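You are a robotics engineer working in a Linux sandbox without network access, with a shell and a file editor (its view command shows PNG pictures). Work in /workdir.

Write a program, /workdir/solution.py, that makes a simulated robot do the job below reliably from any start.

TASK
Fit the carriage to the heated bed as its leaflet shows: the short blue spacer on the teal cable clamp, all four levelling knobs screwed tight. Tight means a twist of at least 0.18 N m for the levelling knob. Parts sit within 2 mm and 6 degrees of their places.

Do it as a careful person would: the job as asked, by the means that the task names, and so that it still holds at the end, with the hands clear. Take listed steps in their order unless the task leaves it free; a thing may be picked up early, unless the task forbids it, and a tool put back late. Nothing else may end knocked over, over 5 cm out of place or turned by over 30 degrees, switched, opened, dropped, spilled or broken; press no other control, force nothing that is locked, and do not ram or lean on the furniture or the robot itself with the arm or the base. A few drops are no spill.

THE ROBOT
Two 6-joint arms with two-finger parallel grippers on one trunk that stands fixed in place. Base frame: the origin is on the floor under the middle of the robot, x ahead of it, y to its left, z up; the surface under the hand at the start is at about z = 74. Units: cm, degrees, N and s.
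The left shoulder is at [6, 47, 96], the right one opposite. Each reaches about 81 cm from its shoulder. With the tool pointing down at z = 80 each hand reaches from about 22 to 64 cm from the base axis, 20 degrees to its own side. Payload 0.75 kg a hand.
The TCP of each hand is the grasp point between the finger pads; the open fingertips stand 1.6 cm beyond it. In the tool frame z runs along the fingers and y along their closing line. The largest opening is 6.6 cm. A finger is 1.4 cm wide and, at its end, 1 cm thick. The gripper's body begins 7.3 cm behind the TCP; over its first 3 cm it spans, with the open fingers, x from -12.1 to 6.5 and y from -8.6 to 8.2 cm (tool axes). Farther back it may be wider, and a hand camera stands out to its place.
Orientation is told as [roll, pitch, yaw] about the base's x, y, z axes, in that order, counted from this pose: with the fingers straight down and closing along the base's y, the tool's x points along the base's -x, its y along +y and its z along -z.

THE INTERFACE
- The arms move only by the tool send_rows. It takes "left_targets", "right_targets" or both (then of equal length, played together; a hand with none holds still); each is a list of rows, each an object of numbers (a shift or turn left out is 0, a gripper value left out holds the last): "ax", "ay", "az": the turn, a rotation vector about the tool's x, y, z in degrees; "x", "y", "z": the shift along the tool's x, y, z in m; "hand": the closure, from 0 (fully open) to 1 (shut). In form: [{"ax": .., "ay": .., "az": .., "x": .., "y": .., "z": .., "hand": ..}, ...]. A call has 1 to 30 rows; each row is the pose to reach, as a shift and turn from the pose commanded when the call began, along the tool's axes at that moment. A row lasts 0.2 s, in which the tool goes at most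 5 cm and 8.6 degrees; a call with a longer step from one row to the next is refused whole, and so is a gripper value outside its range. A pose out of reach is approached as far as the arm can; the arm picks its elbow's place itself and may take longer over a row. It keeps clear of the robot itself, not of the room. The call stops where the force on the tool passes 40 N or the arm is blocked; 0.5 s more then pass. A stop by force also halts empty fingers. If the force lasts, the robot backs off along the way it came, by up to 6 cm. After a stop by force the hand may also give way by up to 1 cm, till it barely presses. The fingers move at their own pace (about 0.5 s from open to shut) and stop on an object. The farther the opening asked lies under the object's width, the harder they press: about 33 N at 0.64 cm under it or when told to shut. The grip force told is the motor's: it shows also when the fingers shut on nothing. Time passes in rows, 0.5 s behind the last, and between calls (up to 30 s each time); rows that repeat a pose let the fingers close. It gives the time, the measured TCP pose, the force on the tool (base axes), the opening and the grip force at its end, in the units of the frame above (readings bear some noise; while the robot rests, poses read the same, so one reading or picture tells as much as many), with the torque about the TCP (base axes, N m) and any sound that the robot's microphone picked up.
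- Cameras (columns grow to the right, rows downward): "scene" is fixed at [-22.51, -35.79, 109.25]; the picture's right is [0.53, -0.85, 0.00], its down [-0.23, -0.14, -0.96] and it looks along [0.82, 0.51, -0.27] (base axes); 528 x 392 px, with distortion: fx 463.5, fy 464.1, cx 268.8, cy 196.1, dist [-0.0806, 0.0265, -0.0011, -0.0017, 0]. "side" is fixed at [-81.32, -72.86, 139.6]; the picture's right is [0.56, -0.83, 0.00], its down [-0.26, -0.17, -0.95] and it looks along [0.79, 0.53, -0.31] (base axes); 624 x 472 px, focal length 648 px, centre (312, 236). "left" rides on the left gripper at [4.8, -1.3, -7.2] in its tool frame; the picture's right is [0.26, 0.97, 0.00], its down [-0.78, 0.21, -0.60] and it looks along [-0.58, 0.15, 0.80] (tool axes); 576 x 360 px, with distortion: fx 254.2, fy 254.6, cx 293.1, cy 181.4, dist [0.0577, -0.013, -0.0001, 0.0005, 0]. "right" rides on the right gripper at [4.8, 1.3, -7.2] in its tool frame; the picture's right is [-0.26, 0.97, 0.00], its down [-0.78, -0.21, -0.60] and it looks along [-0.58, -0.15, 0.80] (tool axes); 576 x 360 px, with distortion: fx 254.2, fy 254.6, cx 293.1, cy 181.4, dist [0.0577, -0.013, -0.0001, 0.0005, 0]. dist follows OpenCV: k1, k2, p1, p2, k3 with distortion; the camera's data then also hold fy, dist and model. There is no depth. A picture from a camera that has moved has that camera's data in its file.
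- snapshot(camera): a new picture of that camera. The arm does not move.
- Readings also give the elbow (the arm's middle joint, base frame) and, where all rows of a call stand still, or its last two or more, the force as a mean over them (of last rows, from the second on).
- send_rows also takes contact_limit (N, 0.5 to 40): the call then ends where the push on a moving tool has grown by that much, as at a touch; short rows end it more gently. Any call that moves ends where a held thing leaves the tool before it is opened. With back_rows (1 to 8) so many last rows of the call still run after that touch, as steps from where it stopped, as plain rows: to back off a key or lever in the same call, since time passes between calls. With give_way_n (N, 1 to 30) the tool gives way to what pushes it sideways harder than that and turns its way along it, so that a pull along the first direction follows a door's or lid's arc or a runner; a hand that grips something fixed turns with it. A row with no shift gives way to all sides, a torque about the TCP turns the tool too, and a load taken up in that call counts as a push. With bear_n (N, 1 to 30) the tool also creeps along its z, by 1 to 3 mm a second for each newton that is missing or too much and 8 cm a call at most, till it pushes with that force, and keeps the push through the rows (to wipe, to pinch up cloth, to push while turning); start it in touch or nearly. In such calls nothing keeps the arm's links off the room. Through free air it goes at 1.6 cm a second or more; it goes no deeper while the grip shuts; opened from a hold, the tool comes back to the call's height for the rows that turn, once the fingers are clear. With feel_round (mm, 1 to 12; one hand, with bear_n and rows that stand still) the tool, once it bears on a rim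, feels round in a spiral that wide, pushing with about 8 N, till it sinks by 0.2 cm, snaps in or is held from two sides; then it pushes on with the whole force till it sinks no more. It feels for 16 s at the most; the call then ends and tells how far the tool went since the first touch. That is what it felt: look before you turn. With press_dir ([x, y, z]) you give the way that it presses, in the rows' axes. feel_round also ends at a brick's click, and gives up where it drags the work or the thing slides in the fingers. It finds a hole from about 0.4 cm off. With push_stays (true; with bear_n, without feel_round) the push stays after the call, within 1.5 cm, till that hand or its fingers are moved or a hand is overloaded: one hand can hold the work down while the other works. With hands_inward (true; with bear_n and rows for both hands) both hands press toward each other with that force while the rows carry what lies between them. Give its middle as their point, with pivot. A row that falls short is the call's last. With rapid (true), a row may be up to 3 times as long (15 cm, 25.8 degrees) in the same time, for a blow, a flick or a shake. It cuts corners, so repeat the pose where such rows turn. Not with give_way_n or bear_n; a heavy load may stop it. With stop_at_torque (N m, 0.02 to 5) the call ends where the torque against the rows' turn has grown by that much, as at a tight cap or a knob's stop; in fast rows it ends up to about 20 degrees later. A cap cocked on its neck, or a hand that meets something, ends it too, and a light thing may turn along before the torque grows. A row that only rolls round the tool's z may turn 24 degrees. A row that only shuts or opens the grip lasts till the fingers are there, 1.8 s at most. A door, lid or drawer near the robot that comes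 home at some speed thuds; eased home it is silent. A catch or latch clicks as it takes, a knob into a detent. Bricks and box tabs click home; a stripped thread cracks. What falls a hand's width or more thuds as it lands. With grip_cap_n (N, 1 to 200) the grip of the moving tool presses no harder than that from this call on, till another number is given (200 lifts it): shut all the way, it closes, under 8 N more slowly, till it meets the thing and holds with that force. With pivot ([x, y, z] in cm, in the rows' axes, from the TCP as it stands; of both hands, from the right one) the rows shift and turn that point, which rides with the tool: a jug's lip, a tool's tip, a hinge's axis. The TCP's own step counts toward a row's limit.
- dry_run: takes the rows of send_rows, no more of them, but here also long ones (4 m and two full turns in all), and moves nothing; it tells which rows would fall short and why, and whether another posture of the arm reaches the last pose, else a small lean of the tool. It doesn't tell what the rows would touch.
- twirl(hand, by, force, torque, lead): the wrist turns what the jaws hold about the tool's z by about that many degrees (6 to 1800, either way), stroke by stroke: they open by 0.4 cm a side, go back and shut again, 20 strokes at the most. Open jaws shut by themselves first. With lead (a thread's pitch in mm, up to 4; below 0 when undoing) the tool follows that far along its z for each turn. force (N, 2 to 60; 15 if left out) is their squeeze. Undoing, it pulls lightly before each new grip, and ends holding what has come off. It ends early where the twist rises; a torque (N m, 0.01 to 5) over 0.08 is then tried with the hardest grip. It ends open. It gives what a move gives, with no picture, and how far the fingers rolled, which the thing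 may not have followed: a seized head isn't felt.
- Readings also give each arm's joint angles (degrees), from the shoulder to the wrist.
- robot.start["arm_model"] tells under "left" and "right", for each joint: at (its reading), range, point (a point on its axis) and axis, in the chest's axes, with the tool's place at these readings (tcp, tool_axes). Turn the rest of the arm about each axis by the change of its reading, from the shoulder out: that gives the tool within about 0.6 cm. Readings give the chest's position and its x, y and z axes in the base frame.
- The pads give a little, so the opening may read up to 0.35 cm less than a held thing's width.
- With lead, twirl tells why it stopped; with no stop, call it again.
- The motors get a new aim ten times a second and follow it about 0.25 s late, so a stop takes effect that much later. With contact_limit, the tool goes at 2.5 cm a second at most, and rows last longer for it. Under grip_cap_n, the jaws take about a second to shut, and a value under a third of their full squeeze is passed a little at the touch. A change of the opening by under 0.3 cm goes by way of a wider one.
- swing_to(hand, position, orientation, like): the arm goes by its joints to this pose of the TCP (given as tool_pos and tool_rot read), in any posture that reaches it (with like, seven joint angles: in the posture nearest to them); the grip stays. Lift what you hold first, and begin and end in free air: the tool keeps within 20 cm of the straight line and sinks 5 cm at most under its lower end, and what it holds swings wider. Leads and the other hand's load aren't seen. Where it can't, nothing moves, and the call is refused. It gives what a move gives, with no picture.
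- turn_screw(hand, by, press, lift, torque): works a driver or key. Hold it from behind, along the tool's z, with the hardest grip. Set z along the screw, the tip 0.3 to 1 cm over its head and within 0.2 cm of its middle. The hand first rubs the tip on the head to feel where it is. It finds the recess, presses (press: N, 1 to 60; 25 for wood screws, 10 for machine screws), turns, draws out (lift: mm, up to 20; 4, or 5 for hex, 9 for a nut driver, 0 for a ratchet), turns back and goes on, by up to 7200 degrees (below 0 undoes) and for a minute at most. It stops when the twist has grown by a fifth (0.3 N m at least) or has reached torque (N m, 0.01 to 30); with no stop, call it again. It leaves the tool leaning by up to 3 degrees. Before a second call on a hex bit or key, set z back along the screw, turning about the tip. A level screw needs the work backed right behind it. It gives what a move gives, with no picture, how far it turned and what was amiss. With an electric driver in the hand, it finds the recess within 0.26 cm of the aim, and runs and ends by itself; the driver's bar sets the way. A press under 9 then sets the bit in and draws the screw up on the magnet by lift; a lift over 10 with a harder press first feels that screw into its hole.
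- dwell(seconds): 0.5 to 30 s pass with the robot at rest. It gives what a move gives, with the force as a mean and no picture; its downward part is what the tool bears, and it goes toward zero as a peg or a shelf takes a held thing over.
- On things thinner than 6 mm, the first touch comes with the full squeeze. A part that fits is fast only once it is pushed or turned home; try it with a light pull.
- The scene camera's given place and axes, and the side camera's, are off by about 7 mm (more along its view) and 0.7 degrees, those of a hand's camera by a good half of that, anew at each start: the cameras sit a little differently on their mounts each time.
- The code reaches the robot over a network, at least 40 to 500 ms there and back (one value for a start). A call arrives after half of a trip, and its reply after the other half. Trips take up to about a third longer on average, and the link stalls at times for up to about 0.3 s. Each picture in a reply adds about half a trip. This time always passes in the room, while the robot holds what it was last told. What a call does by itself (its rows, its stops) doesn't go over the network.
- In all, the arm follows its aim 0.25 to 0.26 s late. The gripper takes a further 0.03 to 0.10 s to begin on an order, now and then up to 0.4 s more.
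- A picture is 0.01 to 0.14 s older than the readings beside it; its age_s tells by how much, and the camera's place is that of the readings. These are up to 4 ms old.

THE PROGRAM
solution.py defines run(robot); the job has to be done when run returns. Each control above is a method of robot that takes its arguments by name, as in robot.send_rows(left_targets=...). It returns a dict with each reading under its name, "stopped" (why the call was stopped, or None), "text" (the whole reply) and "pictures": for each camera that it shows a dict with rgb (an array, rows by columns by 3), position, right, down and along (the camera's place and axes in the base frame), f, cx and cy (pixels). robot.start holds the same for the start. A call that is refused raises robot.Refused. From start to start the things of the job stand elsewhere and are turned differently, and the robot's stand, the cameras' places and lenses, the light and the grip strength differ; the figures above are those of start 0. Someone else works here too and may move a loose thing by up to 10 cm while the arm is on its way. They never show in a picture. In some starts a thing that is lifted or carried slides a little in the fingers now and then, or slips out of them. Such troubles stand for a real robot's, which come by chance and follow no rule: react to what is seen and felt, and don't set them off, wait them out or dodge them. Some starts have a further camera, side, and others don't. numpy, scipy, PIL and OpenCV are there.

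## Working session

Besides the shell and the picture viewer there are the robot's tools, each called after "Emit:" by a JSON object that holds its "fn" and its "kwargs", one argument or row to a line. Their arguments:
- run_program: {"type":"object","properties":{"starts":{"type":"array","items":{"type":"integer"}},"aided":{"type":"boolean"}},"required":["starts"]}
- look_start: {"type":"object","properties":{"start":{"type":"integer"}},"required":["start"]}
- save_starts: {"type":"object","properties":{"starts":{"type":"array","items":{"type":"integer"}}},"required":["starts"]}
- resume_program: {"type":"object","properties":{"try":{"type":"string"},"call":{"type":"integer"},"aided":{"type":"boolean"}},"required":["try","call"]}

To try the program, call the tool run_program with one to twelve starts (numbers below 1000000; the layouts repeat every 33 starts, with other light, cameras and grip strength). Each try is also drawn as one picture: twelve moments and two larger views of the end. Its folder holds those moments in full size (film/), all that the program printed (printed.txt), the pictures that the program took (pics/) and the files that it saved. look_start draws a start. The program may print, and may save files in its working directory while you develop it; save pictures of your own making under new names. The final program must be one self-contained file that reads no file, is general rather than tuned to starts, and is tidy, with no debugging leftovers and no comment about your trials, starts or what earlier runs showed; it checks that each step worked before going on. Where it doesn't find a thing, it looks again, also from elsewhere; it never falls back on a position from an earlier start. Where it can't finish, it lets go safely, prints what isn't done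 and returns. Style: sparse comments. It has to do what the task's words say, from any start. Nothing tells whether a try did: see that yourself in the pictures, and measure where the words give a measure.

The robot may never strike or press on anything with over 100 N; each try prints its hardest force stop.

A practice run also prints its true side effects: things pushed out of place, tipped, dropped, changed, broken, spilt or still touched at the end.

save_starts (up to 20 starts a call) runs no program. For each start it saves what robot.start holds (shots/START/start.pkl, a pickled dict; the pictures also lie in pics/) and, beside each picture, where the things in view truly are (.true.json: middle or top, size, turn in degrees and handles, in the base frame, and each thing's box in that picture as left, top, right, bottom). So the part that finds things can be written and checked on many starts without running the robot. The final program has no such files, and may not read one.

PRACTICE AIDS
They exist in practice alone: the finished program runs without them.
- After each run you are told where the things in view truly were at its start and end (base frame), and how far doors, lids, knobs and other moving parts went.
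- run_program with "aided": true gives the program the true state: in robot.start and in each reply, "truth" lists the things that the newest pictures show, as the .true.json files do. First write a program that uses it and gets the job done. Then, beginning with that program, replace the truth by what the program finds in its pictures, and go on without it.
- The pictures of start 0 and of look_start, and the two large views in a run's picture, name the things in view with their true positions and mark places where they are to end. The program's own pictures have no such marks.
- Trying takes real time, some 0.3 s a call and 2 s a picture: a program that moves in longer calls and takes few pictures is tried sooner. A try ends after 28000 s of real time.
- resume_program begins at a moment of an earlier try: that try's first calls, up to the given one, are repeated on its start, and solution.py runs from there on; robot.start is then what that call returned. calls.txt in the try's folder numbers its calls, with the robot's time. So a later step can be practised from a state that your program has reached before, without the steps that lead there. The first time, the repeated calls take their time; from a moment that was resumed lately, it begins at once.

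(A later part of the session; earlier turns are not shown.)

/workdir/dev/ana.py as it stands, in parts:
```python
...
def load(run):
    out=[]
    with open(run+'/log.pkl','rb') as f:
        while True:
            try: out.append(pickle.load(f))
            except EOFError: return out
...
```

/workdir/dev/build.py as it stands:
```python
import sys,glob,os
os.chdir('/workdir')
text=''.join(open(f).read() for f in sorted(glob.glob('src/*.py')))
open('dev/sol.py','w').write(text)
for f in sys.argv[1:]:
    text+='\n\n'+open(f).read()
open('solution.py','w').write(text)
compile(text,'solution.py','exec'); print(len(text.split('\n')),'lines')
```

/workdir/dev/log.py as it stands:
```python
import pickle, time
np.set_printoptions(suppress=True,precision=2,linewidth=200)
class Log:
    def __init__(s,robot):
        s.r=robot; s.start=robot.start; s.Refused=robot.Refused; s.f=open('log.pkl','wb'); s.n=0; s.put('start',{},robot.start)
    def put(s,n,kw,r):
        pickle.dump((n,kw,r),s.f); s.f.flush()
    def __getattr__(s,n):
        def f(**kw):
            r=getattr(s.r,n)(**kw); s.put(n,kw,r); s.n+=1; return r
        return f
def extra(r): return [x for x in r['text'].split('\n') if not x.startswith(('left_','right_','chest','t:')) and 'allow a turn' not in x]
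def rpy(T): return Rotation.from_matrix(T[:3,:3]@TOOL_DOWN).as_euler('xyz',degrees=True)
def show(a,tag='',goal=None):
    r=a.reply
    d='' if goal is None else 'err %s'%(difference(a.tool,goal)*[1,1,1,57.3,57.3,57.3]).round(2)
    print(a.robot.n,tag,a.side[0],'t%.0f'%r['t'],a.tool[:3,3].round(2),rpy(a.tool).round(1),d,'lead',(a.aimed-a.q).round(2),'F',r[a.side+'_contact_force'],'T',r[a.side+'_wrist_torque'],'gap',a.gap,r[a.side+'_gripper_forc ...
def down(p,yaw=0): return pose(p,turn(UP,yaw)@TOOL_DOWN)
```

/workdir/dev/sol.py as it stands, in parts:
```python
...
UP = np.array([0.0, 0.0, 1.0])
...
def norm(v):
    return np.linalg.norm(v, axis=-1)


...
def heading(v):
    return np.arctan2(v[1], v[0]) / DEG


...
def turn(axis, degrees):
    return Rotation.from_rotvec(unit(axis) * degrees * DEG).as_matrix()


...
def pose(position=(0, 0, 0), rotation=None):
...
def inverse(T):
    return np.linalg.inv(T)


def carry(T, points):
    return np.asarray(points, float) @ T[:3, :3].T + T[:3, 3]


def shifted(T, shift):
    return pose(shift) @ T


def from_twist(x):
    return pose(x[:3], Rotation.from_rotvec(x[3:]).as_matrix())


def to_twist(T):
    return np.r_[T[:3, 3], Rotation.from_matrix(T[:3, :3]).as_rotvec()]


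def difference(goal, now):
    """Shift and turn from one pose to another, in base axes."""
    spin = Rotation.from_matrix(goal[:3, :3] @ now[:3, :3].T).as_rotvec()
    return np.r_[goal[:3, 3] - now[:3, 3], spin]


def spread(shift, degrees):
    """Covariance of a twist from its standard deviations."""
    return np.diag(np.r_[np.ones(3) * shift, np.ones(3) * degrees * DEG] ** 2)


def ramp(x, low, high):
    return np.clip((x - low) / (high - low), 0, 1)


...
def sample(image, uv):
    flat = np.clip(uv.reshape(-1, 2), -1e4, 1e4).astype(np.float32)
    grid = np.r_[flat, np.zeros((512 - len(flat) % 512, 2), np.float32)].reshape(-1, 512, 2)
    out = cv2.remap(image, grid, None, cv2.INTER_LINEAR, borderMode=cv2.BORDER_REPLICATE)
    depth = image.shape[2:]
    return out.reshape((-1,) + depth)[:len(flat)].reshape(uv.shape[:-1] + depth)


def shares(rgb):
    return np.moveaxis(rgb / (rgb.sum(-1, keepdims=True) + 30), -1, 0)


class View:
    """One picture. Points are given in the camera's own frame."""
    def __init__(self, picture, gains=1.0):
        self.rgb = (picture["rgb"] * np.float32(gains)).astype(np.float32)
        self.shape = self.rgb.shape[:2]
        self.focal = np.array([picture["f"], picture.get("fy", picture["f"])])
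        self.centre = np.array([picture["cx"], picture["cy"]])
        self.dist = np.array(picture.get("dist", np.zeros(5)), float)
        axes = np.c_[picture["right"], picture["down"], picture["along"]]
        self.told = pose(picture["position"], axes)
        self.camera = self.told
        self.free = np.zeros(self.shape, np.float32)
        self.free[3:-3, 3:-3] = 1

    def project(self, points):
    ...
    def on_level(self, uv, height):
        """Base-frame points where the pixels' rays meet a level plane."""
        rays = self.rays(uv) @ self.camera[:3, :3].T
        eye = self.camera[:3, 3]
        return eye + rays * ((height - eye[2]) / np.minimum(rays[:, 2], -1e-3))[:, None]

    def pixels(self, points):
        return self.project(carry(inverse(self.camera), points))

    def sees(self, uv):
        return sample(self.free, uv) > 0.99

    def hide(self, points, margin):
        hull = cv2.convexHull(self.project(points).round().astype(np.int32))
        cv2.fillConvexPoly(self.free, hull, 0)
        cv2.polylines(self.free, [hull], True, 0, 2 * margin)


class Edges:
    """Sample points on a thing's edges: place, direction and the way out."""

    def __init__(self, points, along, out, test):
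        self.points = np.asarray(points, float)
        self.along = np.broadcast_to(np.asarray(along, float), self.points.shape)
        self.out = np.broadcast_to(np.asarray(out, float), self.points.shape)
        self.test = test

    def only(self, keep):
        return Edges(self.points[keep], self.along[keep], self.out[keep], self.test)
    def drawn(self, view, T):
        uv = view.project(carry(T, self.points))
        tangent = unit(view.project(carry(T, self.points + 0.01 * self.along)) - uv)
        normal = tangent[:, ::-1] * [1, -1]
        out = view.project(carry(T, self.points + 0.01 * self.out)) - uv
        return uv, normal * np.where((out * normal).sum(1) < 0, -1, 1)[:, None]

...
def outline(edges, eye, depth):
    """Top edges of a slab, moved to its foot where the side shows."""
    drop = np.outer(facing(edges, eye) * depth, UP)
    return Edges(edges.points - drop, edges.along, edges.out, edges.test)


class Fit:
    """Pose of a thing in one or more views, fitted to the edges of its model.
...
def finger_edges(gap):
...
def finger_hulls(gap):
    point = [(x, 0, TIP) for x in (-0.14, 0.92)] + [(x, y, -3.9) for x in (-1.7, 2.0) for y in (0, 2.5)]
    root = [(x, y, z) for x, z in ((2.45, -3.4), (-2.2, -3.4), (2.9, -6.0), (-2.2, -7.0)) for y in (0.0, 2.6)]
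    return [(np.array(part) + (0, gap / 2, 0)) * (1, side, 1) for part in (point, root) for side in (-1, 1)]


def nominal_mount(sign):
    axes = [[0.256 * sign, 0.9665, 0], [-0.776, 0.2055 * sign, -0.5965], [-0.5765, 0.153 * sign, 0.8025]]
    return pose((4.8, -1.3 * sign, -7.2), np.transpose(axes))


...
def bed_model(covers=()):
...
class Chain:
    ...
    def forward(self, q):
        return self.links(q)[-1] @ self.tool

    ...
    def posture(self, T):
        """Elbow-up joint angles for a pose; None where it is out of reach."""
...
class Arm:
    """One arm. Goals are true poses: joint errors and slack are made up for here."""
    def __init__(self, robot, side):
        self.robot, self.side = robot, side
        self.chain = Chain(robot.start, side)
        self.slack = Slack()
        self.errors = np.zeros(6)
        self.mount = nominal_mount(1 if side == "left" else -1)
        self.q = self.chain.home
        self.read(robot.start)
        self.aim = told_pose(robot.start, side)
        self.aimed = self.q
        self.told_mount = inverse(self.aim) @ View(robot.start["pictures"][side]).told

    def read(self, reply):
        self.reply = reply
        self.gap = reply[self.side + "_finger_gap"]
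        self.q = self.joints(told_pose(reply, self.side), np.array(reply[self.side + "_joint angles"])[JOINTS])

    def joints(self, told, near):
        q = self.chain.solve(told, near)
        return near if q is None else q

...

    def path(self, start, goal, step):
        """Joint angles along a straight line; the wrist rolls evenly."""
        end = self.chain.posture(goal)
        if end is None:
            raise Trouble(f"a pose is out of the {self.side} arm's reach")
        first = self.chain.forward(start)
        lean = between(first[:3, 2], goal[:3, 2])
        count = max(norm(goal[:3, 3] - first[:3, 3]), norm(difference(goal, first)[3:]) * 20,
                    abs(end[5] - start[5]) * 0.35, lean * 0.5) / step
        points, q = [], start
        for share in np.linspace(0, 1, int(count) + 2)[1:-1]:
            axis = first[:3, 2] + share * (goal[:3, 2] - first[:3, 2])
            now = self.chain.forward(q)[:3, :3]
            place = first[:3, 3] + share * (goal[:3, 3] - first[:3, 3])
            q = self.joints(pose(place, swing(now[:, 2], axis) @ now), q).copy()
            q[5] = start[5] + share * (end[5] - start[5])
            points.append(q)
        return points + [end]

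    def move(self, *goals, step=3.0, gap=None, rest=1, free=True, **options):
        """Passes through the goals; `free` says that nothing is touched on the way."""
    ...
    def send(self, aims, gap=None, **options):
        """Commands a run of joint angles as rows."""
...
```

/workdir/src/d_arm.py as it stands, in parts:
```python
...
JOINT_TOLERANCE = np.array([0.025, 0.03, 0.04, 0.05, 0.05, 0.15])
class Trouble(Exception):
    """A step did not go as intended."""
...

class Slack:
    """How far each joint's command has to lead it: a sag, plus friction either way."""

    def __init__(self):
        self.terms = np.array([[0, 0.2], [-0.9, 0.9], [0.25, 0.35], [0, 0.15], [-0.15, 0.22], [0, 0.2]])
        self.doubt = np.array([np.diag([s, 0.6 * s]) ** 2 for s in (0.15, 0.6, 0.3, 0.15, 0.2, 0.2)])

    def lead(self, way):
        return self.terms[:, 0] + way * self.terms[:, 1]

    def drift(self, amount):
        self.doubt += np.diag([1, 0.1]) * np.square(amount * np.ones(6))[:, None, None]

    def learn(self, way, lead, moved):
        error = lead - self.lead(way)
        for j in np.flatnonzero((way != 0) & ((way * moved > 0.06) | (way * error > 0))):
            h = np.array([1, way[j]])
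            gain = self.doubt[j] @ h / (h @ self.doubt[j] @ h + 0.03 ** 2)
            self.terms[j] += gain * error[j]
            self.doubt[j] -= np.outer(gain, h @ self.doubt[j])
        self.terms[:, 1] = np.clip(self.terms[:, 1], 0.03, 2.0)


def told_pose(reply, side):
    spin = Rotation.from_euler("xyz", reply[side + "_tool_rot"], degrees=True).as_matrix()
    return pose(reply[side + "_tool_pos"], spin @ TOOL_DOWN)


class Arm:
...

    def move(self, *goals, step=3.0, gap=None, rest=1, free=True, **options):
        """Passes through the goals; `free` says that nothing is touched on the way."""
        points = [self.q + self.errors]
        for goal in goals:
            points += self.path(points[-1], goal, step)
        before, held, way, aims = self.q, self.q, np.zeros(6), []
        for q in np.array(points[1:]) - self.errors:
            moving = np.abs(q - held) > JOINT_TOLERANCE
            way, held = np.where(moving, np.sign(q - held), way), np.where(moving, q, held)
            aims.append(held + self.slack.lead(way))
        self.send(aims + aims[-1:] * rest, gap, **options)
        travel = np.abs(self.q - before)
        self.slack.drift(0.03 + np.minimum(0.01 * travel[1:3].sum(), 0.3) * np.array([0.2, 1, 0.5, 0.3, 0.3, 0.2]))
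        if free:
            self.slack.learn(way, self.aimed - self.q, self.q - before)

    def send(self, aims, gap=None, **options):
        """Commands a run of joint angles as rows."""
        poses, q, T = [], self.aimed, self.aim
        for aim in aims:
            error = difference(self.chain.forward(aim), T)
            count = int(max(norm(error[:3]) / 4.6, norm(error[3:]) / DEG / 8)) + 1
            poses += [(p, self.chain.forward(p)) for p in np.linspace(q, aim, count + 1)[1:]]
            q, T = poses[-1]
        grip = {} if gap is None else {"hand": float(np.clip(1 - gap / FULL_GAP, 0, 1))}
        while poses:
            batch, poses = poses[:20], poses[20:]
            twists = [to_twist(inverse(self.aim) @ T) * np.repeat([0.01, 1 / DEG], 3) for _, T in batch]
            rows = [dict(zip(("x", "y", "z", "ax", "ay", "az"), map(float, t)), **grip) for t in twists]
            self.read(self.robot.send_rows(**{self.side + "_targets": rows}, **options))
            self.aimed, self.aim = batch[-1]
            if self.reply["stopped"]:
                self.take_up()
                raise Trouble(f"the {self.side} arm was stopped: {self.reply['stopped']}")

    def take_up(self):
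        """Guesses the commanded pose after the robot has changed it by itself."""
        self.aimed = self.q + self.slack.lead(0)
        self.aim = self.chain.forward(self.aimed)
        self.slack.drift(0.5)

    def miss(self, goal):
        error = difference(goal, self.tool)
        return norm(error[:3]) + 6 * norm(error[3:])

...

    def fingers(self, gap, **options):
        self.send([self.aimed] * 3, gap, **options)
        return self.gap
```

```bash
cd /workdir; python3 - <<'E'
import re
s=open('src/d_arm.py').read()
s=s.replace("""        self.mount = nominal_mount(1 if side == "left" else -1)
""","""        self.hand = inverse(nominal_mount(1 if side == "left" else -1))  # the tool, seen from its camera
        self.gains = np.ones(3)
""")
s=s.replace("""    def path(self, start""","""    def camera(self, q):
        return self.chain.forward(q + self.errors) @ inverse(self.hand)

    def snap(self):
        view = View(self.robot.snapshot(camera=self.side)["pictures"][self.side], self.gains)
        view.arm, view.gap = self, self.gap
        view.q = self.q = self.joints(view.told @ inverse(self.told_mount), self.q)
        view.camera = self.camera(view.q)
        view.hide_fingers(self.hand, self.gap)
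        return view

    def path(self, start""")
open('src/d_arm.py','w').write(s)
s=open('src/b_view.py').read()
s=s.replace("""        self.free = np.zeros(self.shape, np.float32)
        self.free[3:-3, 3:-3] = 1
""","""        self.uncover()

    def uncover(self):
        self.free = np.zeros(self.shape, np.float32)
        self.free[3:-3, 3:-3] = 1
""")
s=s.replace("""

class Edges:""","""
    def hide_fingers(self, hand, gap):
        for hull in finger_hulls(gap):
            self.hide(carry(hand, hull), 3)


class Edges:""")
open('src/b_view.py','w').write(s)
E
cat > src/e_rig.py <<'E'


# ---------------------------------------------------------------- calibration

BOARD_COLOUR = np.array([160, 145, 118])
PLATE_HEIGHT = 75.1


def grid(*axes):
    return np.stack(np.meshgrid(*axes, indexing="ij"), -1).reshape(-1, len(axes))


def fit_fingers(view, hand):
    """Where the tool is for its camera, from the fingers' outline."""
    edges = finger_edges(view.gap)
    view.uncover()
    grey = cv2.GaussianBlur(view.rgb.mean(2), (0, 0), 0.7)
    normal = edges.drawn(view, hand)[1]
    shifts = grid(*[np.arange(-1.3, 1.31, 0.1)] * 3)
    uv = view.project(carry(hand, edges.points + shifts[:, None]))
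    score = np.clip(sample(grey, uv + 2.5 * normal) - sample(grey, uv - 2.5 * normal), -10, 30).mean(1)
    guess = hand @ pose(shifts[score.argmax()])
    return Fit([(view, np.eye(4))], lambda eye, reach: [edges], guess, spread(0.5, 0.4), (5, 3, 2, 2))


def colour_gains(view, points):
    """Gains that give the board, seen at most of these points, its usual colour."""
    uv = view.pixels(points)
    colours = sample(view.rgb, uv[view.sees(uv)])
    if len(colours) < 30:
        return np.ones(3)
    red, _, blue = shares(colours)
    warm = colours[(red - blue > np.percentile(red - blue, 50)) & (red - blue < 0.25)]
    return BOARD_COLOUR / np.median(warm, axis=0)


def bed_guesses(view, around, height):
    """Likely poses of the bed: a grey square with a teal clamp in one corner."""
    red, green, blue = shares(cv2.GaussianBlur(view.rgb, (0, 0), 1.2))
    grey = ramp(red - blue, 0.075, 0.045) * 2 - 1
    layers = np.float32(np.dstack([grey, ramp(green - red, 0.04, 0.09)]) * view.free[..., None])
    xs, ys = (c + np.arange(-36, 36, 0.5) for c in around[:2])
    uv = view.pixels(grid(xs, ys, [height]))
    ground = (sample(layers, uv) * view.sees(uv)[:, None]).reshape(len(xs), len(ys), 2)
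    cells = grid(*[np.arange(-15, 15.1, 0.5)] * 2, [0])
    guesses = []
    for yaw in np.arange(-60, 61, 4):
        x, y, _ = (cells @ turn(UP, yaw)).T
        size = np.maximum(np.abs(x), np.abs(y))
        square = np.where(size < 9, np.where(size > 7.5, 1, 0.1), -1.0 * (size < 10.5))
        clamp = 12.0 * ((np.abs(x - 6.8) < 2.5) & (np.abs(y - 7.2) < 1.5))
        score = sum(cv2.filter2D(ground[..., k], -1, np.float32(kernel).reshape(61, 61), borderType=0)
                    for k, kernel in enumerate((square, clamp)))
        i, j = np.unravel_index(score.argmax(), score.shape)
        guesses.append((score[i, j], pose((xs[i], ys[j], height), turn(UP, yaw))))
    return [T for _, T in sorted(guesses, key=lambda g: -g[0])[:3]]


class Rig:
    """A Kalman filter over each arm's joint errors and camera mount, and the bed's pose."""

    def __init__(self, robot):
        self.left, self.right = self.arms = [Arm(robot, side) for side in ("left", "right")]
        self.bed = None
        self.model = bed_model()
        self.doubt = np.zeros((30, 30))
        for first in (0, 12):
            self.doubt[first:first + 6, first:first + 6] = np.diag([1.0, 1.0, 1.0, 3.0, 3.0, 3.0]) ** 2
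        self.doubt[24:, 24:] = spread([0, 0, 0.3], [0.1, 0.1, 0])

    def first(self, arm):
        return 12 * self.arms.index(arm)

    def adjust_camera(self, view):
        """Sets the arm's colour gains and camera mount from a picture of the board."""
        arm = view.arm
        gains = colour_gains(view, grid(np.arange(36, 57), np.arange(-26, 38), [PLATE_HEIGHT]))
        arm.gains = arm.gains * gains
        view.rgb *= np.float32(gains)
        fit = fit_fingers(view, arm.hand)
        if fit.share > 0.6:
            arm.hand, i = fit.pose, self.first(arm) + 6
            self.doubt[i:i + 6, i:i + 6] = fit.doubt + spread(0.02, 0.05)
        view.hide_fingers(arm.hand, view.gap)
        view.camera = arm.camera(view.q)
        return fit.share > 0.6

    def loosen(self, shift, degrees):
        """The bed may have slid."""
        self.doubt[24:, 24:] += spread([shift, shift, 0], [0, 0, degrees])

    def _expect(self, view):
        arm = view.arm

        def seen(x):
            tool = arm.chain.forward(view.q + arm.errors + x[:6])
            return arm.hand @ from_twist(x[6:12]) @ inverse(tool) @ self.bed @ from_twist(x[12:])

        now = seen(np.zeros(18))
        slope = np.zeros((6, 30))
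        columns = np.r_[self.first(arm) + np.arange(12), 24:30]
        slope[:, columns] = np.transpose([to_twist(inverse(now) @ seen(d)) for d in 1e-4 * np.eye(18)]) / 1e-4
        return now, slope

    def refine(self, view, hits=60, share=0.7):
        """Learns from the bed in a picture; False where it is not seen as expected."""
        arm, i = view.arm, self.first(view.arm)
        self.doubt[i:i + 6, i:i + 6] += np.eye(6) * 0.02 ** 2
        now, slope = self._expect(view)
        expected = slope @ self.doubt @ slope.T + spread(0.02, 0.06)
        blur = np.sqrt(expected[0, 0] + expected[1, 1] + 100 * expected[5, 5]) * view.focal[0] / norm(now[:3, 3])
        reaches = [r for r in (18, 12, 8, 5) if r < 3 * blur] + [4, 3, 2, 2]
        fit = self.fit = Fit([(view, np.eye(4))], self.model, now, expected, reaches)
        if fit.hits < hits or fit.share < share:
            return False
        gain = self.doubt @ slope.T @ np.linalg.inv(expected)
        change = gain @ fit.twist
        self.doubt += np.diag(0.08 * change) ** 2 - gain @ (expected - fit.doubt) @ gain.T
        for each in self.arms:
            own = change[self.first(each):][:12]
            each.errors, each.hand = each.errors + own[:6], each.hand @ from_twist(own[6:])
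        self.bed = self.bed @ from_twist(change[24:])
        view.camera = arm.camera(view.q)
        return True

    def locate(self, view):
        """Searches a picture for the bed."""
        known, doubt = self.bed, self.doubt.copy()
        around = view.on_level([view.centre * (1, 0.6)], PLATE_HEIGHT)[0]
        for guess in bed_guesses(view, around, PLATE_HEIGHT if known is None else known[2, 3]):
            self.bed = guess
            self.loosen(3, 10)
            if self.refine(view, hits=100):
                return True
            self.bed, self.doubt = known, doubt.copy()
        return False
E
python3 dev/build.py; cat > tmp/t1.py <<'E'
import sys; sys.path.insert(0,'dev')
from sol import *
import pickle, time
from ana import load
np.set_printoptions(suppress=True,precision=2,linewidth=200)
class Fake:
    Refused=Exception
    def __init__(s,start): s.start=start; s.pic=start['pictures']
    def snapshot(s,camera): return {'pictures':s.pic}
L=load('runs/004_start0'); rb=Fake(L[0][2]); rig=Rig(rb); done=set()
for n,kw,r in L[1:]:
    if n=='send_rows':
        for a in rig.arms: a.read(r)
    if n=='snapshot' and kw['camera'] in('left','right'):
        a=getattr(rig,kw['camera']); rb.pic=r['pictures']; t=time.time(); v=a.snap()
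        if a.side not in done:
            print('cam',rig.adjust_camera(v),a.gains,inverse(a.hand)[:3,3]); done.add(a.side); ok=rig.locate(v)
        else: ok=rig.refine(v)
        print(a.side,ok,rig.fit.hits,round(rig.fit.share,2),'tw',rig.fit.twist*[1,1,1,57,57,57],'err',a.errors,'bed',None if rig.bed is None else (rig.bed[:3,3],round(heading(rig.bed[:3,0]),2)),inverse(a.hand)[:3,3],'%.2f'%(time.time()-t))
E
python3 tmp/t1.py
```

```text
741 lines
cam True [0.97 0.97 0.96] [ 4.5  -0.97 -7.52]
left True 414 0.97 tw [-0.23  0.04 -0.14  2.58 -1.4  -0.7 ] err [-0.2  -0.05 -0.05  2.85 -0.49  0.09] bed (array([45.98,  4.62, 75.1 ]), np.float64(-4.39)) [ 4.49 -0.97 -7.53] 2.05
left True 308 0.95 tw [ 0.01  0.3   0.05 -0.13 -0.08 -0.01] err [-0.23  0.12 -0.19  2.74 -0.54  3.25] bed (array([46.22,  4.77, 75.04]), np.float64(-1.19)) [ 4.49 -0.96 -7.53] 0.07
left True 162 0.92 tw [-0.05  0.01  0.03 -0.01 -0.08 -0.01] err [-0.57  0.22 -0.43  2.84 -0.23  3.26] bed (array([46.37,  5.02, 75.09]), np.float64(-0.83)) [ 4.51 -0.96 -7.52] 0.05
left True 346 0.95 tw [-0.1  -0.04 -0.   -0.05  0.18 -0.04] err [-0.64  0.2  -0.33  2.9  -0.59  3.27] bed (array([46.44,  4.96, 75.03]), np.float64(-0.68)) [ 4.49 -0.99 -7.52] 0.05
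left True 403 0.94 tw [-0.05  0.01 -0.    0.1   0.01  0.04] err [-0.7   0.25 -0.48  3.01 -0.52  3.1 ] bed (array([46.43,  4.97, 75.07]), np.float64(-0.73)) [ 4.5  -1.   -7.53] 0.05
left True 429 0.95 tw [-0.01 -0.04 -0.   -0.05  0.07 -0.02] err [-0.58  0.17 -0.37  3.   -0.52  3.32] bed (array([46.34,  4.88, 75.08]), np.float64(-0.63)) [ 4.5  -1.01 -7.52] 0.06
left True 377 0.95 tw [ 0.11  0.01  0.   -0.04 -0.22 -0.01] err [-0.29  0.2  -0.45  3.14 -0.44  3.41] bed (array([46.13,  4.66, 75.1 ]), np.float64(-0.77)) [ 4.5  -1.03 -7.51] 0.06
left True 286 0.98 tw [-0.01  0.03  0.   -0.12 -0.02  0.03] err [-0.28  0.22 -0.54  3.11 -0.29  3.39] bed (array([46.1 ,  4.7 , 75.14]), np.float64(-0.8)) [ 4.52 -1.02 -7.52] 0.06
left True 349 0.97 tw [ 0.02  0.01 -0.01 -0.    0.   -0.02] err [-0.28  0.21 -0.52  3.11 -0.31  3.4 ] bed (array([46.11,  4.71, 75.13]), np.float64(-0.8)) [ 4.52 -1.02 -7.52] 0.07
left True 264 0.9 tw [ 0.08 -0.1   0.02 -0.05  0.09  0.08] err [-0.65 -0.12  0.14  3.02 -0.64  3.55] bed (array([46.35,  5.06, 75.12]), np.float64(-0.26)) [ 4.53 -1.02 -7.52] 0.08
left True 301 0.97 tw [ 0.   -0.    0.02  0.    0.04 -0.02] err [-0.64 -0.13  0.15  3.02 -0.64  3.56] bed (array([46.36,  5.06, 75.15]), np.float64(-0.27)) [ 4.53 -1.02 -7.52] 0.12
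left True 385 0.98 tw [-0.01 -0.01  0.01  0.04  0.07 -0.05] err [-0.63 -0.13  0.13  3.01 -0.66  3.56] bed (array([46.35,  5.03, 75.16]), np.float64(-0.31)) [ 4.53 -1.01 -7.51] 0.10
left True 190 0.88 tw [0.   0.   0.   0.01 0.03 0.03] err [-0.62 -0.13  0.13  3.02 -0.67  3.56] bed (array([46.35,  5.02, 75.16]), np.float64(-0.31)) [ 4.53 -1.01 -7.51] 0.09
left True 130 0.86 tw [-0.    0.03  0.01  0.01  0.    0.02] err [-0.59 -0.14  0.14  3.01 -0.67  3.61] bed (array([46.33,  5.02, 75.17]), np.float64(-0.28)) [ 4.54 -1.01 -7.51] 0.09
left True 211 0.9 tw [ 0.02  0.02  0.01 -0.01 -0.01  0.01] err [-0.57 -0.14  0.15  3.02 -0.67  3.62] bed (array([46.33,  5.02, 75.17]), np.float64(-0.28)) [ 4.54 -1.01 -7.51] 0.09
left True 158 0.98 tw [-0.02  0.03 -0.04  0.01  0.05  0.02] err [-0.53 -0.09  0.06  2.99 -0.66  3.59] bed (array([46.31,  4.99, 75.15]), np.float64(-0.36)) [ 4.54 -1.   -7.52] 0.08
left True 362 0.94 tw [-0.02 -0.06 -0.01  0.    0.02 -0.07] err [-0.53 -0.16  0.09  2.96 -0.61  3.65] bed (array([46.28,  4.99, 75.19]), np.float64(-0.36)) [ 4.55 -1.   -7.52] 0.10
cam True [0.89 0.91 0.9 ] [ 4.71  1.02 -7.36]
right False 41 0.18 tw [ 0.22 -0.19 -0.04 -0.09  0.26 11.13] err [0. 0. 0. 0. 0. 0.] bed (array([46.28,  4.99, 75.19]), np.float64(-0.36)) [ 4.71  1.02 -7.36] 2.26
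right True 98 0.93 tw [ 0.52  1.   -0.07  1.4  -0.3  -0.72] err [-0.08 -0.52 -0.17 -0.91  1.82 -0.6 ] bed (array([46.32,  5.02, 75.17]), np.float64(-0.32)) [ 4.71  1.02 -7.36] 0.07
right True 65 0.79 tw [-0.18 -0.05  0.17 -1.12  0.53  0.34] err [-0.52 -0.31  0.54 -0.23 -0.45 -1.39] bed (array([46.61,  5.34, 75.21]), np.float64(0.07)) [ 4.69  1.05 -7.37] 0.05
right True 250 0.9 tw [-0.05 -0.03 -0.01 -0.32 -0.29  0.05] err [-0.71 -0.23  0.57  0.07 -0.48 -1.57] bed (array([46.57,  5.31, 75.22]), np.float64(0.03)) [ 4.71  1.03 -7.37] 0.06
right True 67 0.93 tw [ 0.04  0.08  0.04  0.13 -0.03  0.03] err [-0.74 -0.24  0.58  0.15 -0.4  -1.68] bed (array([46.59,  5.32, 75.21]), np.float64(0.05)) [ 4.71  1.05 -7.36] 0.06
right False 7 1.0 tw [-0.01 -0.06 -0.07 -0.18  0.04 -0.04] err [-0.74 -0.24  0.58  0.15 -0.4  -1.68] bed (array([46.59,  5.32, 75.21]), np.float64(0.05)) [ 4.71  1.05 -7.36] 0.04
right False 0 0.0 tw [0. 0. 0. 0. 0. 0.] err [-0.74 -0.24  0.58  0.15 -0.4  -1.68] bed (array([46.59,  5.32, 75.21]), np.float64(0.05)) [ 4.71  1.05 -7.36] 0.04
right False 49 0.88 tw [ 0.02 -0.07 -0.04 -0.13 -0.03 -0.04] err [-0.74 -0.24  0.58  0.15 -0.4  -1.68] bed (array([46.59,  5.32, 75.21]), np.float64(0.05)) [ 4.71  1.05 -7.36] 0.04
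right True 338 0.93 tw [ 0.24 -0.02  0.08  0.04  0.17  0.23] err [-0.46  0.03  0.15  0.04 -0.33 -1.3 ] bed (array([46.7 ,  5.5 , 75.23]), np.float64(0.13)) [ 4.72  1.05 -7.36] 0.07
right True 339 0.97 tw [ 0.07 -0.04  0.02  0.01  0.01 -0.02] err [-0.38  0.04  0.14  0.   -0.27 -1.19] bed (array([46.69,  5.5 , 75.25]), np.float64(0.1)) [ 4.73  1.05 -7.36] 0.07
right True 169 0.95 tw [ 0.07 -0.11 -0.03 -0.01  0.15  0.03] err [-0.26  0.04  0.02 -0.12 -0.24 -1.09] bed (array([46.71,  5.49, 75.29]), np.float64(0.12)) [ 4.75  1.04 -7.37] 0.05
right True 120 0.96 tw [-0.04 -0.03 -0.01 -0.04  0.06  0.04] err [-0.24  0.02 -0.03 -0.14 -0.17 -1.  ] bed (array([46.69,  5.49, 75.31]), np.float64(0.08)) [ 4.76  1.04 -7.36] 0.07
left True 319 0.97 tw [ 0.02 -0.02  0.01 -0.03  0.03  0.04] err [-1.18 -0.43  0.34  2.95 -0.58  3.46] bed (array([46.69,  5.48, 75.33]), np.float64(0.09)) [ 4.55 -0.99 -7.52] 0.10
left True 240 0.9 tw [ 0.02 -0.02  0.01 -0.02  0.02  0.03] err [-1.17 -0.4   0.37  2.94 -0.62  3.46] bed (array([46.7 ,  5.48, 75.3 ]), np.float64(0.09)) [ 4.55 -0.99 -7.52] 0.06
left True 75 0.95 tw [ 0.03 -0.08  0.03 -0.02 -0.01  0.05] err [-1.19 -0.37  0.42  2.93 -0.66  3.44] bed (array([46.71,  5.47, 75.27]), np.float64(0.11)) [ 4.55 -0.98 -7.52] 0.05
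left True 77 0.95 tw [-0.02 -0.06  0.02 -0.01  0.01  0.04] err [-1.23 -0.37  0.45  2.92 -0.67  3.43] bed (array([46.71,  5.47, 75.27]), np.float64(0.12)) [ 4.55 -0.98 -7.52] 0.05
left False 53 0.69 tw [-0.    0.1  -0.07  0.06  0.05  0.01] err [-1.23 -0.37  0.45  2.92 -0.67  3.43] bed (array([46.71,  5.47, 75.27]), np.float64(0.12)) [ 4.55 -0.98 -7.52] 0.05
```

```bash
cd /workdir; cat > dev/exp3.py <<'E'
def run(robot):
    robot=Log(robot)
    L=Arm(robot,'left'); R=Arm(robot,'right')
    R.move(down((33,-25,100)))
    rng=np.random.default_rng(0)
    out=[]
    for A,places in ((L,((52.5,12.7,82),(40.5,12.7,82),(40,30,82))),(R,((40.5,-1.7,82),))):
      for p in places:
        A.move(down(np.array(p)+(0,0,6)))
        for prof,(n1,n2,k) in enumerate(((3,3,1.),(6,6,1.),(4,4,2.))):
            lead=None
            for rep in range(6):
                g=down(np.array(p)+rng.uniform(-.15,.15,3))
                qg=A.chain.posture(g); qh=A.chain.posture(shifted(g,UP*1.2))
                way=np.array([1,1,1,1,-1,1.]); 
                if lead is None: lead=A.slack.lead(way)
                qh[[0,2,3,5]]=qg[[0,2,3,5]]
                qb=qh-way*np.array([.7,.8,1.2,1.3,1.,1.3])*k
                cb=qb+A.slack.lead(-way)
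                aims=[(A.aimed+cb)/2,cb,cb]+list(np.linspace(qb,qh,n1+1)+lead)+list(np.linspace(qh,qg,n2+1)[1:]+lead)+[qg+lead]
                A.send(aims)
                e=difference(A.tool,g); out.append((A.side,p,prof,rep,e,A.aimed-A.q))
                print(A.side[0],p,prof,rep,(e*[10,10,10,57,57,57]).round(1),(A.aimed-A.q).round(2))
                lead=lead+(A.aimed-A.q-lead)/(rep+1)
      A.move(down((33,25 if A is L else -25,100)))
E
python3 dev/build.py dev/log.py dev/exp3.py
```

```text
788 lines
```

Emit:
{"fn": "run_program", "kwargs": {
  "starts": [0,7]
}}

```text
start 0: the program ran to its end; ended at 282 s after 79 calls; force stops 0; side effects: none; picture: runs/008_start0/film.png
truly, at the start (base frame, cm): tall spacer middle [64.5, 18.8, 75.7], turned 18.0 degrees; tall spacer middle [59.0, 7.3, 75.7], turned 90.0 degrees; tall spacer middle [52.0, 18.9, 75.7], turned 91.0 degrees; short spacer middle [55.0, 29.6, 75.4], turned -34.0 degrees; bed carriage middle [40.6, -15.4, 76.7], turned 117.0 degrees; levelling knob middle [48.8, 38.3, 75.5], turned 53.0 degrees; levelling knob middle [57.0, 35.1, 75.5], turned -138.0 degrees; levelling knob middle [70.0, 32.5, 74.8], turned -86.0 degrees; levelling knob middle [36.2, 35.1, 75.5], turned -125.0 degrees; heated bed middle [46.9, 5.5, 76.5], turned -90.0 degrees; heated bed kit board middle [49.0, 5.5, 74.9], turned -90.0 degrees
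truly, at the end (base frame, cm): tall spacer middle [64.5, 18.8, 75.7], turned 18.0 degrees; tall spacer middle [59.0, 7.3, 75.7], turned 90.0 degrees; tall spacer middle [52.0, 18.9, 75.7], turned 91.0 degrees; short spacer middle [55.0, 29.6, 75.4], turned -34.0 degrees; bed carriage middle [40.6, -15.4, 76.7], turned 117.0 degrees; levelling knob middle [48.8, 38.3, 75.5], turned 53.0 degrees; levelling knob middle [57.0, 35.1, 75.5], turned -138.0 degrees; levelling knob middle [70.0, 32.5, 74.8], turned -86.0 degrees; levelling knob middle [36.2, 35.1, 75.5], turned -125.0 degrees; heated bed middle [46.9, 5.5, 76.5], turned -90.0 degrees; heated bed kit board middle [49.0, 5.5, 74.9], turned -90.0 degrees
 0.51  0.3  -0.02 -0.41 -0.06]
l (40, 30, 82) 1 3 [ 0.8 -1.4  1.1 -0.1 -0.2 -0.2] [-0.06  0.55  0.6  -0.06 -0.59  0.17]
l (40, 30, 82) 1 4 [ 0.1 -0.4 -0.6 -0.1 -0.1  0.1] [ 0.01  0.45  0.41 -0.12 -0.33  0.04]
l (40, 30, 82) 1 5 [ 0.3  0.1  0.6 -0.  -0.2 -0.1] [ 0.01  0.61  0.4   0.05 -0.41  0.1 ]
l (40, 30, 82) 2 0 [-0.  -1.4  2.9 -0.3 -0.   0.2] [-0.02  0.59  0.56  0.01 -0.7   0.09]
l (40, 30, 82) 2 1 [-0.4 -0.2 -0.7 -0.3 -0.1 -0.1] [ 0.04  0.64  0.29 -0.29 -0.26  0.45]
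l (40, 30, 82) 2 2 [ 0.2  0.1 -1.8  0.1  0.   0.3] [-0.01  0.34  0.42 -0.02 -0.25 -0.13]
l (40, 30, 82) 2 3 [-1.   1.4 -2.2  0.2  0.2  0.1] [ 0.08  0.32  0.21  0.02 -0.25  0.03]
l (40, 30, 82) 2 4 [ 1.2  0.3  0.2 -0.1 -0.3 -0. ] [ 0.12  0.53  0.33 -0.01 -0.07  0.17]
l (40, 30, 82) 2 5 [-0.5 -0.4 -0.1  0.   0.1 -0.3] [-0.02  0.46  0.38 -0.12 -0.39  0.39]
r (40.5, -1.7, 82) 0 0 [-2.3 -0.8 -4.1 -0.4  0.8  0. ] [ 0.21  0.38  0.43 -0.08 -0.66  0.19]
r (40.5, -1.7, 82) 0 1 [-0.8  0.8 -0.5  0.  -0.3  0. ] [ 0.01  0.49  0.12  0.16 -0.28 -0.06]
r (40.5, -1.7, 82) 0 2 [ 1.1  0.6  1.8  0.4 -0.1  0.1] [ 0.22  0.62  0.25 -0.13 -0.26  0.31]
r (40.5, -1.7, 82) 0 3 [0.4 0.6 1.2 0.1 0.  0.1] [ 0.17  0.46  0.58 -0.08 -0.59  0.28]
r (40.5, -1.7, 82) 0 4 [-0.1 -0.5 -0.1 -0.3  0.1 -0.3] [ 0.14  0.32  0.65  0.07 -0.89 -0.16]
r (40.5, -1.7, 82) 0 5 [ 0.6  1.6  0.9  0.1 -0.3 -0.1] [ 0.04  0.28  0.91  0.17 -0.61 -0.14]
r (40.5, -1.7, 82) 1 0 [-2.2 -0.7 -3.8 -0.4  0.7 -0.1] [ 0.19  0.43  0.4  -0.   -0.62  0.05]
r (40.5, -1.7, 82) 1 1 [-0.3  0.3  0.6  0.1  0.   0.1] [ 0.17  0.55  0.29 -0.06 -0.54  0.15]
r (40.5, -1.7, 82) 1 2 [ 0.3  0.8  0.1  0.1 -0.3 -0.2] [ 0.09  0.53  0.29  0.15 -0.3  -0.23]
r (40.5, -1.7, 82) 1 3 [-0.9  0.7 -1.2  0.1  0.   0.2] [ 0.05  0.5   0.1  -0.03 -0.18  0.11]
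r (40.5, -1.7, 82) 1 4 [-0.3  0.6 -0.3  0.1 -0.1  0. ] [ 0.06  0.52  0.16  0.03 -0.18 -0.05]
r (40.5, -1.7, 82) 1 5 [ 0.8  0.6  0.9  0.  -0.2 -0. ] [ 0.08  0.41  0.6   0.18 -0.5  -0.06]
r (40.5, -1.7, 82) 2 0 [-2.1  0.8 -4.1  0.   0.5 -0.2] [ 0.12  0.49  0.24 -0.09 -0.07 -0.09]
r (40.5, -1.7, 82) 2 1 [ 0.4 -0.1  1.  -0.2 -0.1  0.1] [ 0.1   0.41  0.6   0.12 -0.45 -0.07]
r (40.5, -1.7, 82) 2 2 [-0.6 -0.3 -0.4 -0.5  0.2  0.3] [ 0.03  0.07  1.08  0.16 -1.06  0.1 ]
r (40.5, -1.7, 82) 2 3 [ 0.5 -0.3  2.   0.1 -0.2  0.1] [ 0.1   0.65  0.39  0.17 -0.41  0.08]
r (40.5, -1.7, 82) 2 4 [-0.   0.7  1.7  0.1 -0.2  0. ] [ 0.01  0.56  0.6   0.19 -0.48 -0.1 ]
r (40.5, -1.7, 82) 2 5 [ 0.7  0.3  0.   0.1 -0.2 -0.1] [ 0.07  0.43  0.59  0.21 -0.3  -0.14]

start 7: the program ran to its end; ended at 257 s after 79 calls; force stops 0; side effects: none; picture: runs/008_start7/film.png
truly, at the start (base frame, cm): tall spacer middle [48.2, 29.0, 75.7], turned -141.0 degrees; tall spacer middle [39.5, 34.3, 75.7], turned -125.0 degrees; tall spacer middle [58.1, 8.5, 75.7], turned -60.0 degrees; short spacer middle [54.2, 10.0, 75.4], turned 114.0 degrees; bed carriage middle [39.2, -21.1, 76.9], turned -101.0 degrees; levelling knob middle [31.7, 31.2, 75.5], turned 163.0 degrees; levelling knob middle [37.8, 23.9, 75.5], turned -111.0 degrees; levelling knob middle [59.8, 17.6, 75.5], turned 100.0 degrees; levelling knob middle [55.1, 28.3, 75.5], turned -177.0 degrees; heated bed middle [41.9, 0.5, 76.5], turned -90.0 degrees; heated bed kit board middle [44.0, 0.5, 74.9], turned -90.0 degrees; heated bed leaflet middle [73.7, -0.2, 87.3], turned -89.0 degrees
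truly, at the end (base frame, cm): tall spacer middle [48.2, 29.0, 75.7], turned -141.0 degrees; tall spacer middle [39.5, 34.3, 75.7], turned -125.0 degrees; tall spacer middle [58.1, 8.5, 75.7], turned -60.0 degrees; short spacer middle [54.2, 10.0, 75.4], turned 114.0 degrees; bed carriage middle [39.2, -21.1, 76.9], turned -101.0 degrees; levelling knob middle [31.7, 31.2, 75.5], turned 163.0 degrees; levelling knob middle [37.8, 23.9, 75.5], turned -111.0 degrees; levelling knob middle [59.8, 17.6, 75.5], turned 100.0 degrees; levelling knob middle [55.1, 28.3, 75.5], turned -177.0 degrees; heated bed middle [41.9, 0.5, 76.5], turned -90.0 degrees; heated bed kit board middle [44.0, 0.5, 74.9], turned -90.0 degrees
 0.35 -0.24 -0.07  0.24]
l (40, 30, 82) 1 3 [ 0.4 -0.2  0.2  0.2  0.1  0.1] [-0.09  0.55  0.63 -0.06 -0.35 -0.04]
l (40, 30, 82) 1 4 [-2.3  2.4 -0.6  0.6  0.7 -0.2] [ 0.01  0.56  0.42  0.11 -0.91  0.22]
l (40, 30, 82) 1 5 [ 1.4 -0.1  1.  -0.1 -0.3 -0.1] [ 0.02  0.71  0.53 -0.07 -0.14  0.29]
l (40, 30, 82) 2 0 [-1.7 -0.3 -1.7 -0.2  0.1 -0.2] [-0.04  0.69  0.42 -0.09  0.13  0.23]
l (40, 30, 82) 2 1 [-2.   1.8 -1.1  0.3  0.9 -0. ] [ 0.13  0.45  0.55 -0.26 -0.7   0.52]
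l (40, 30, 82) 2 2 [-0.7  1.4 -0.2  0.1  0.5 -0. ] [ 0.25  0.48  0.58 -0.35 -0.78  0.7 ]
l (40, 30, 82) 2 3 [-0.9  1.5 -0.4  0.1  0.2  0.1] [ 0.25  0.58  0.34 -0.24 -0.54  0.52]
l (40, 30, 82) 2 4 [-0.8  0.6 -0.4  0.1  0.3 -0. ] [ 0.2   0.49  0.47 -0.29 -0.73  0.58]
l (40, 30, 82) 2 5 [ 0.3  0.7 -0.7  0.1  0.1 -0. ] [ 0.25  0.38  0.56 -0.19 -0.59  0.56]
r (40.5, -1.7, 82) 0 0 [-3.3  1.1 -1.7 -0.5  0.4  0.1] [ 0.    0.25  0.62 -0.03 -0.9   0.28]
r (40.5, -1.7, 82) 0 1 [ 0.7  0.5 -1.1  0.2 -0.  -0.3] [ 0.07  0.11  0.7  -0.16 -0.66  0.07]
r (40.5, -1.7, 82) 0 2 [ 1.1  0.5  2.2  0.3 -0.2 -0.2] [ 0.1   0.4   0.65 -0.12 -0.64  0.05]
r (40.5, -1.7, 82) 0 3 [ 1.5 -0.4 -0.   0.1 -0.5  0.2] [ 0.09  0.48  0.21  0.24 -0.12  0.28]
r (40.5, -1.7, 82) 0 4 [ 1.   0.3  2.9  0.2 -0.3  0. ] [ 0.09  0.63  0.5   0.1  -0.51  0.16]
r (40.5, -1.7, 82) 0 5 [ 0.7 -0.4  1.   0.  -0.1 -0. ] [ 0.12  0.46  0.55  0.09 -0.61  0.2 ]
r (40.5, -1.7, 82) 1 0 [-2.2  1.5  0.2 -0.1  0.2 -0.3] [ 0.1   0.57  0.39 -0.12 -0.54 -0.01]
r (40.5, -1.7, 82) 1 1 [ 1.2  0.3  0.4  0.1 -0.3  0.3] [ 0.11  0.59  0.42  0.06 -0.33  0.26]
r (40.5, -1.7, 82) 1 2 [-0.3 -0.5 -0.1 -0.2  0.  -0.1] [ 0.07  0.58  0.38  0.1  -0.57 -0.03]
r (40.5, -1.7, 82) 1 3 [-1.5 -1.6 -7.7 -0.5  0.3 -0.1] [ 0.05  0.07 -0.13  0.08 -0.03 -0.09]
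r (40.5, -1.7, 82) 1 4 [-0.6  0.2  1.3 -0.1 -0.   0.3] [ 0.    0.51  0.41  0.09 -0.64  0.24]
r (40.5, -1.7, 82) 1 5 [ 0.9  0.7  1.4  0.2 -0.3  0. ] [ 0.05  0.59  0.32  0.16 -0.23  0.03]
r (40.5, -1.7, 82) 2 0 [-2.1  1.7  0.8  0.   0.1 -0.1] [ 0.08  0.68  0.3  -0.1  -0.42  0.16]
r (40.5, -1.7, 82) 2 1 [ 0.5 -0.6 -2.2 -0.3  0.1  0. ] [ 0.12  0.27  0.67  0.01 -0.68  0.18]
r (40.5, -1.7, 82) 2 2 [-0.7 -0.5 -1.4 -0.3  0.2 -0.2] [ 0.06  0.26  0.64 -0.02 -0.84 -0.07]
r (40.5, -1.7, 82) 2 3 [ 0.8  1.3  1.   0.4 -0.2  0. ] [ 0.1   0.48  0.58 -0.12 -0.33  0.13]
r (40.5, -1.7, 82) 2 4 [ 0.6  0.4  1.4  0.2 -0.2  0.2] [ 0.1   0.6   0.47 -0.02 -0.39  0.3 ]
r (40.5, -1.7, 82) 2 5 [-0.1 -0.3  1.1  0.2 -0.1 -0.1] [ 0.12  0.83  0.02 -0.09 -0.18  0.08]
```

```bash
cd /workdir; python3 - <<'E'
s=open('src/d_arm.py').read()
a=s.index('class Slack'); b=s.index('def told_pose')
s=s[:a]+'''class Slack:
    """How far each joint's command has to lead it: a sag, plus friction either way."""

    SCATTER = np.array([0.06, 0.13, 0.2, 0.13, 0.22, 0.18])

    def __init__(self):
        self.terms = np.array([[0, 0.12], [-0.65, 1.1], [0.05, 0.4], [0, 0.08], [-0.1, 0.3], [0, 0.15]])
        self.doubt = np.array([np.diag([s, 0.6 * s]) ** 2 for s in (0.15, 0.5, 0.3, 0.2, 0.25, 0.2)])

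    def lead(self, way):
        return self.terms[:, 0] + way * self.terms[:, 1]

    def drift(self, amount):
        self.doubt += np.diag([1, 0.1]) * np.square(amount * self.SCATTER)[:, None, None]

    def learn(self, way, lead, moved):
        error = lead - self.lead(way)
        for j in np.flatnonzero(way * moved > 0.25):
            h = np.array([1, way[j]])
            gain = self.doubt[j] @ h / (h @ self.doubt[j] @ h + self.SCATTER[j] ** 2)
            self.terms[j] += gain * np.clip(error[j], -1, 1)
            self.doubt[j] -= np.outer(gain, h @ self.doubt[j])
        self.terms[:, 1] = np.clip(self.terms[:, 1], 0.03, 2.0)


'''+s[b:]
a=s.index('    def move(self'); b=s.index('    def send(self')
s=s[:a]+'''    def move(self, *goals, step=3.0, gap=None, rest=1, **options):
        """Passes through the goals along straight lines."""
        points = [self.q + self.errors]
        for goal in goals:
            points += self.path(points[-1], goal, step)
        before, held, way, aims = self.q, self.q, np.zeros(6), []
        for q in np.array(points[1:]) - self.errors:
            moving = np.abs(q - held) > JOINT_TOLERANCE
            way, held = np.where(moving, np.sign(q - held), way), np.where(moving, q, held)
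            aims.append(held + self.slack.lead(way))
        self.send(aims + aims[-1:] * rest, gap, **options)
        self.slack.drift(min(0.03 * np.abs(self.q - before)[1:3].sum(), 1.0))

    def approach(self, goal, drop=1.0, free=True, gap=None):
        """Comes down on a pose with every joint's slack taken up the same way."""
        end, above = (self.chain.posture(shifted(goal, h * UP)) for h in (0, drop))
        if end is None or above is None:
            raise Trouble(f"a pose is out of the {self.side} arm's reach")
        way = np.array([1, 1, 1, 1, -1, 1])
        above[[0, 3, 5]] = end[[0, 3, 5]]
        above[2] = min(above[2], end[2])
        back = above - way * [0.7, 0.8, 1.0, 1.3, 1.0, 1.3]
        first = back + self.slack.lead(-way)
        line = np.r_[np.linspace(back, above, 5), np.linspace(above, end, int(drop / 0.3) + 2)[1:], [end]]
        aims = np.r_[[first, first], line + self.slack.lead(way)] - self.errors
        self.send([(self.aimed + aims[0]) / 2, *aims], gap)
        if free:
            self.slack.drift(0.3)
            self.slack.learn(way, self.aimed - self.q, way)
        return difference(self.tool, goal)

'''+s[b:]
a=s.index('    def miss(self'); b=s.index('    def fingers(self')
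s=s[:a]+s[b:]
s=s.replace("self.slack.drift(0.5)","self.slack.drift(3)")
open('src/d_arm.py','w').write(s)
E
cat > dev/exp4.py <<'E'
def truth(r,name): return [t for t in r['truth'] if t['name']==name]
def calibrate(rig):
    L,R=rig.arms
    R.move(down((33,-27,100)))
    for A,s in ((L,1),(R,-1)):
        A.move(down((38,5.5+4*s,96)))
        v=A.snap(); print('cam',rig.adjust_camera(v),rig.locate(v),rig.fit.hits,rig.fit.share)
        for p,yaw in (((-7,3*s,12),-50*s),((2,2*s,11),-130*s),((-6,6*s,9),20*s)):
            p=np.array(p,float); p[1]+=0
            g=down(carry(rig.bed,p),yaw)
            if A.chain.posture(g) is None: print('skip'); continue
            A.move(g); v=A.snap(); ok=rig.refine(v); print(A.side,ok,rig.fit.hits,round(rig.fit.share,2),A.errors,rig.bed[:3,3])
        A.move(down((33,27*s,100)))
def run(robot):
    robot=Log(robot); rig=Rig(robot); L,R=rig.arms
    print(robot.start['truth'][:2])
    calibrate(rig)
    off=rig.bed[:3,3]-(46.5,5.5,75.1); print('off',off)
    pickle.dump((rig.bed,rig.doubt,[(a.errors,a.hand,a.gains) for a in rig.arms]),open('cal.pkl','wb'))
    # knob close-ups
    k=np.array([36.2,35.1,74.8])+off
    for h,yaw in ((10,0),(5,0),(5,-70)):
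        L.move(down(k+(0,0,h),yaw)); L.snap()
    L.move(down(k+(0,0,12)))
    sp=np.array([52,18.9,74.8])+off
    L.move(down(sp+(0.35,0,10))); L.snap()
    L.move(down(sp+(0.35,0,5.5)),gap=3.6); L.snap()
    g=down(sp+(0.35,0,1.95))
    print(L.approach(shifted(g,2.2*UP))); L.snap()
    print(L.approach(g,2.2)); L.snap()
    L.fingers(0); show(L,'shut'); L.snap()
    L.move(shifted(g,6*UP),step=1.5); show(L,'lift'); L.snap()
    tip=carry(rig.bed,(-6,7.2,3.05))
    g=down(tip+(0.35,0,1.95))
    L.move(shifted(g,3*UP)); v=L.snap(); print(rig.refine(v),rig.fit.hits)
    print(L.approach(shifted(g,0.5*UP))); L.snap()
    print(L.approach(shifted(g,0.5*UP))); L.snap()
    print(L.approach(shifted(g,-0.7*UP),1.2,free=False)); show(L,'in',g); L.snap()
    L.move(shifted(g,-2.9*UP),step=.4); show(L,'dn',g); L.snap()
    L.fingers(3); L.move(shifted(g,4*UP),step=1); L.snap()
    L.move(down((33,27,100)),gap=6.6)
    c=np.array([40.6,-15.4,76.7])+off
    for d,yaw in (((-6,0,18),0),((-4,0,13),27),((0,0,9),27),((0,0,9),117),((0,0,6),117),((0,0,12),-63)):
        R.move(down(c+d,yaw)); R.snap()
E
python3 dev/build.py dev/log.py dev/exp4.py
```

```text
813 lines
```

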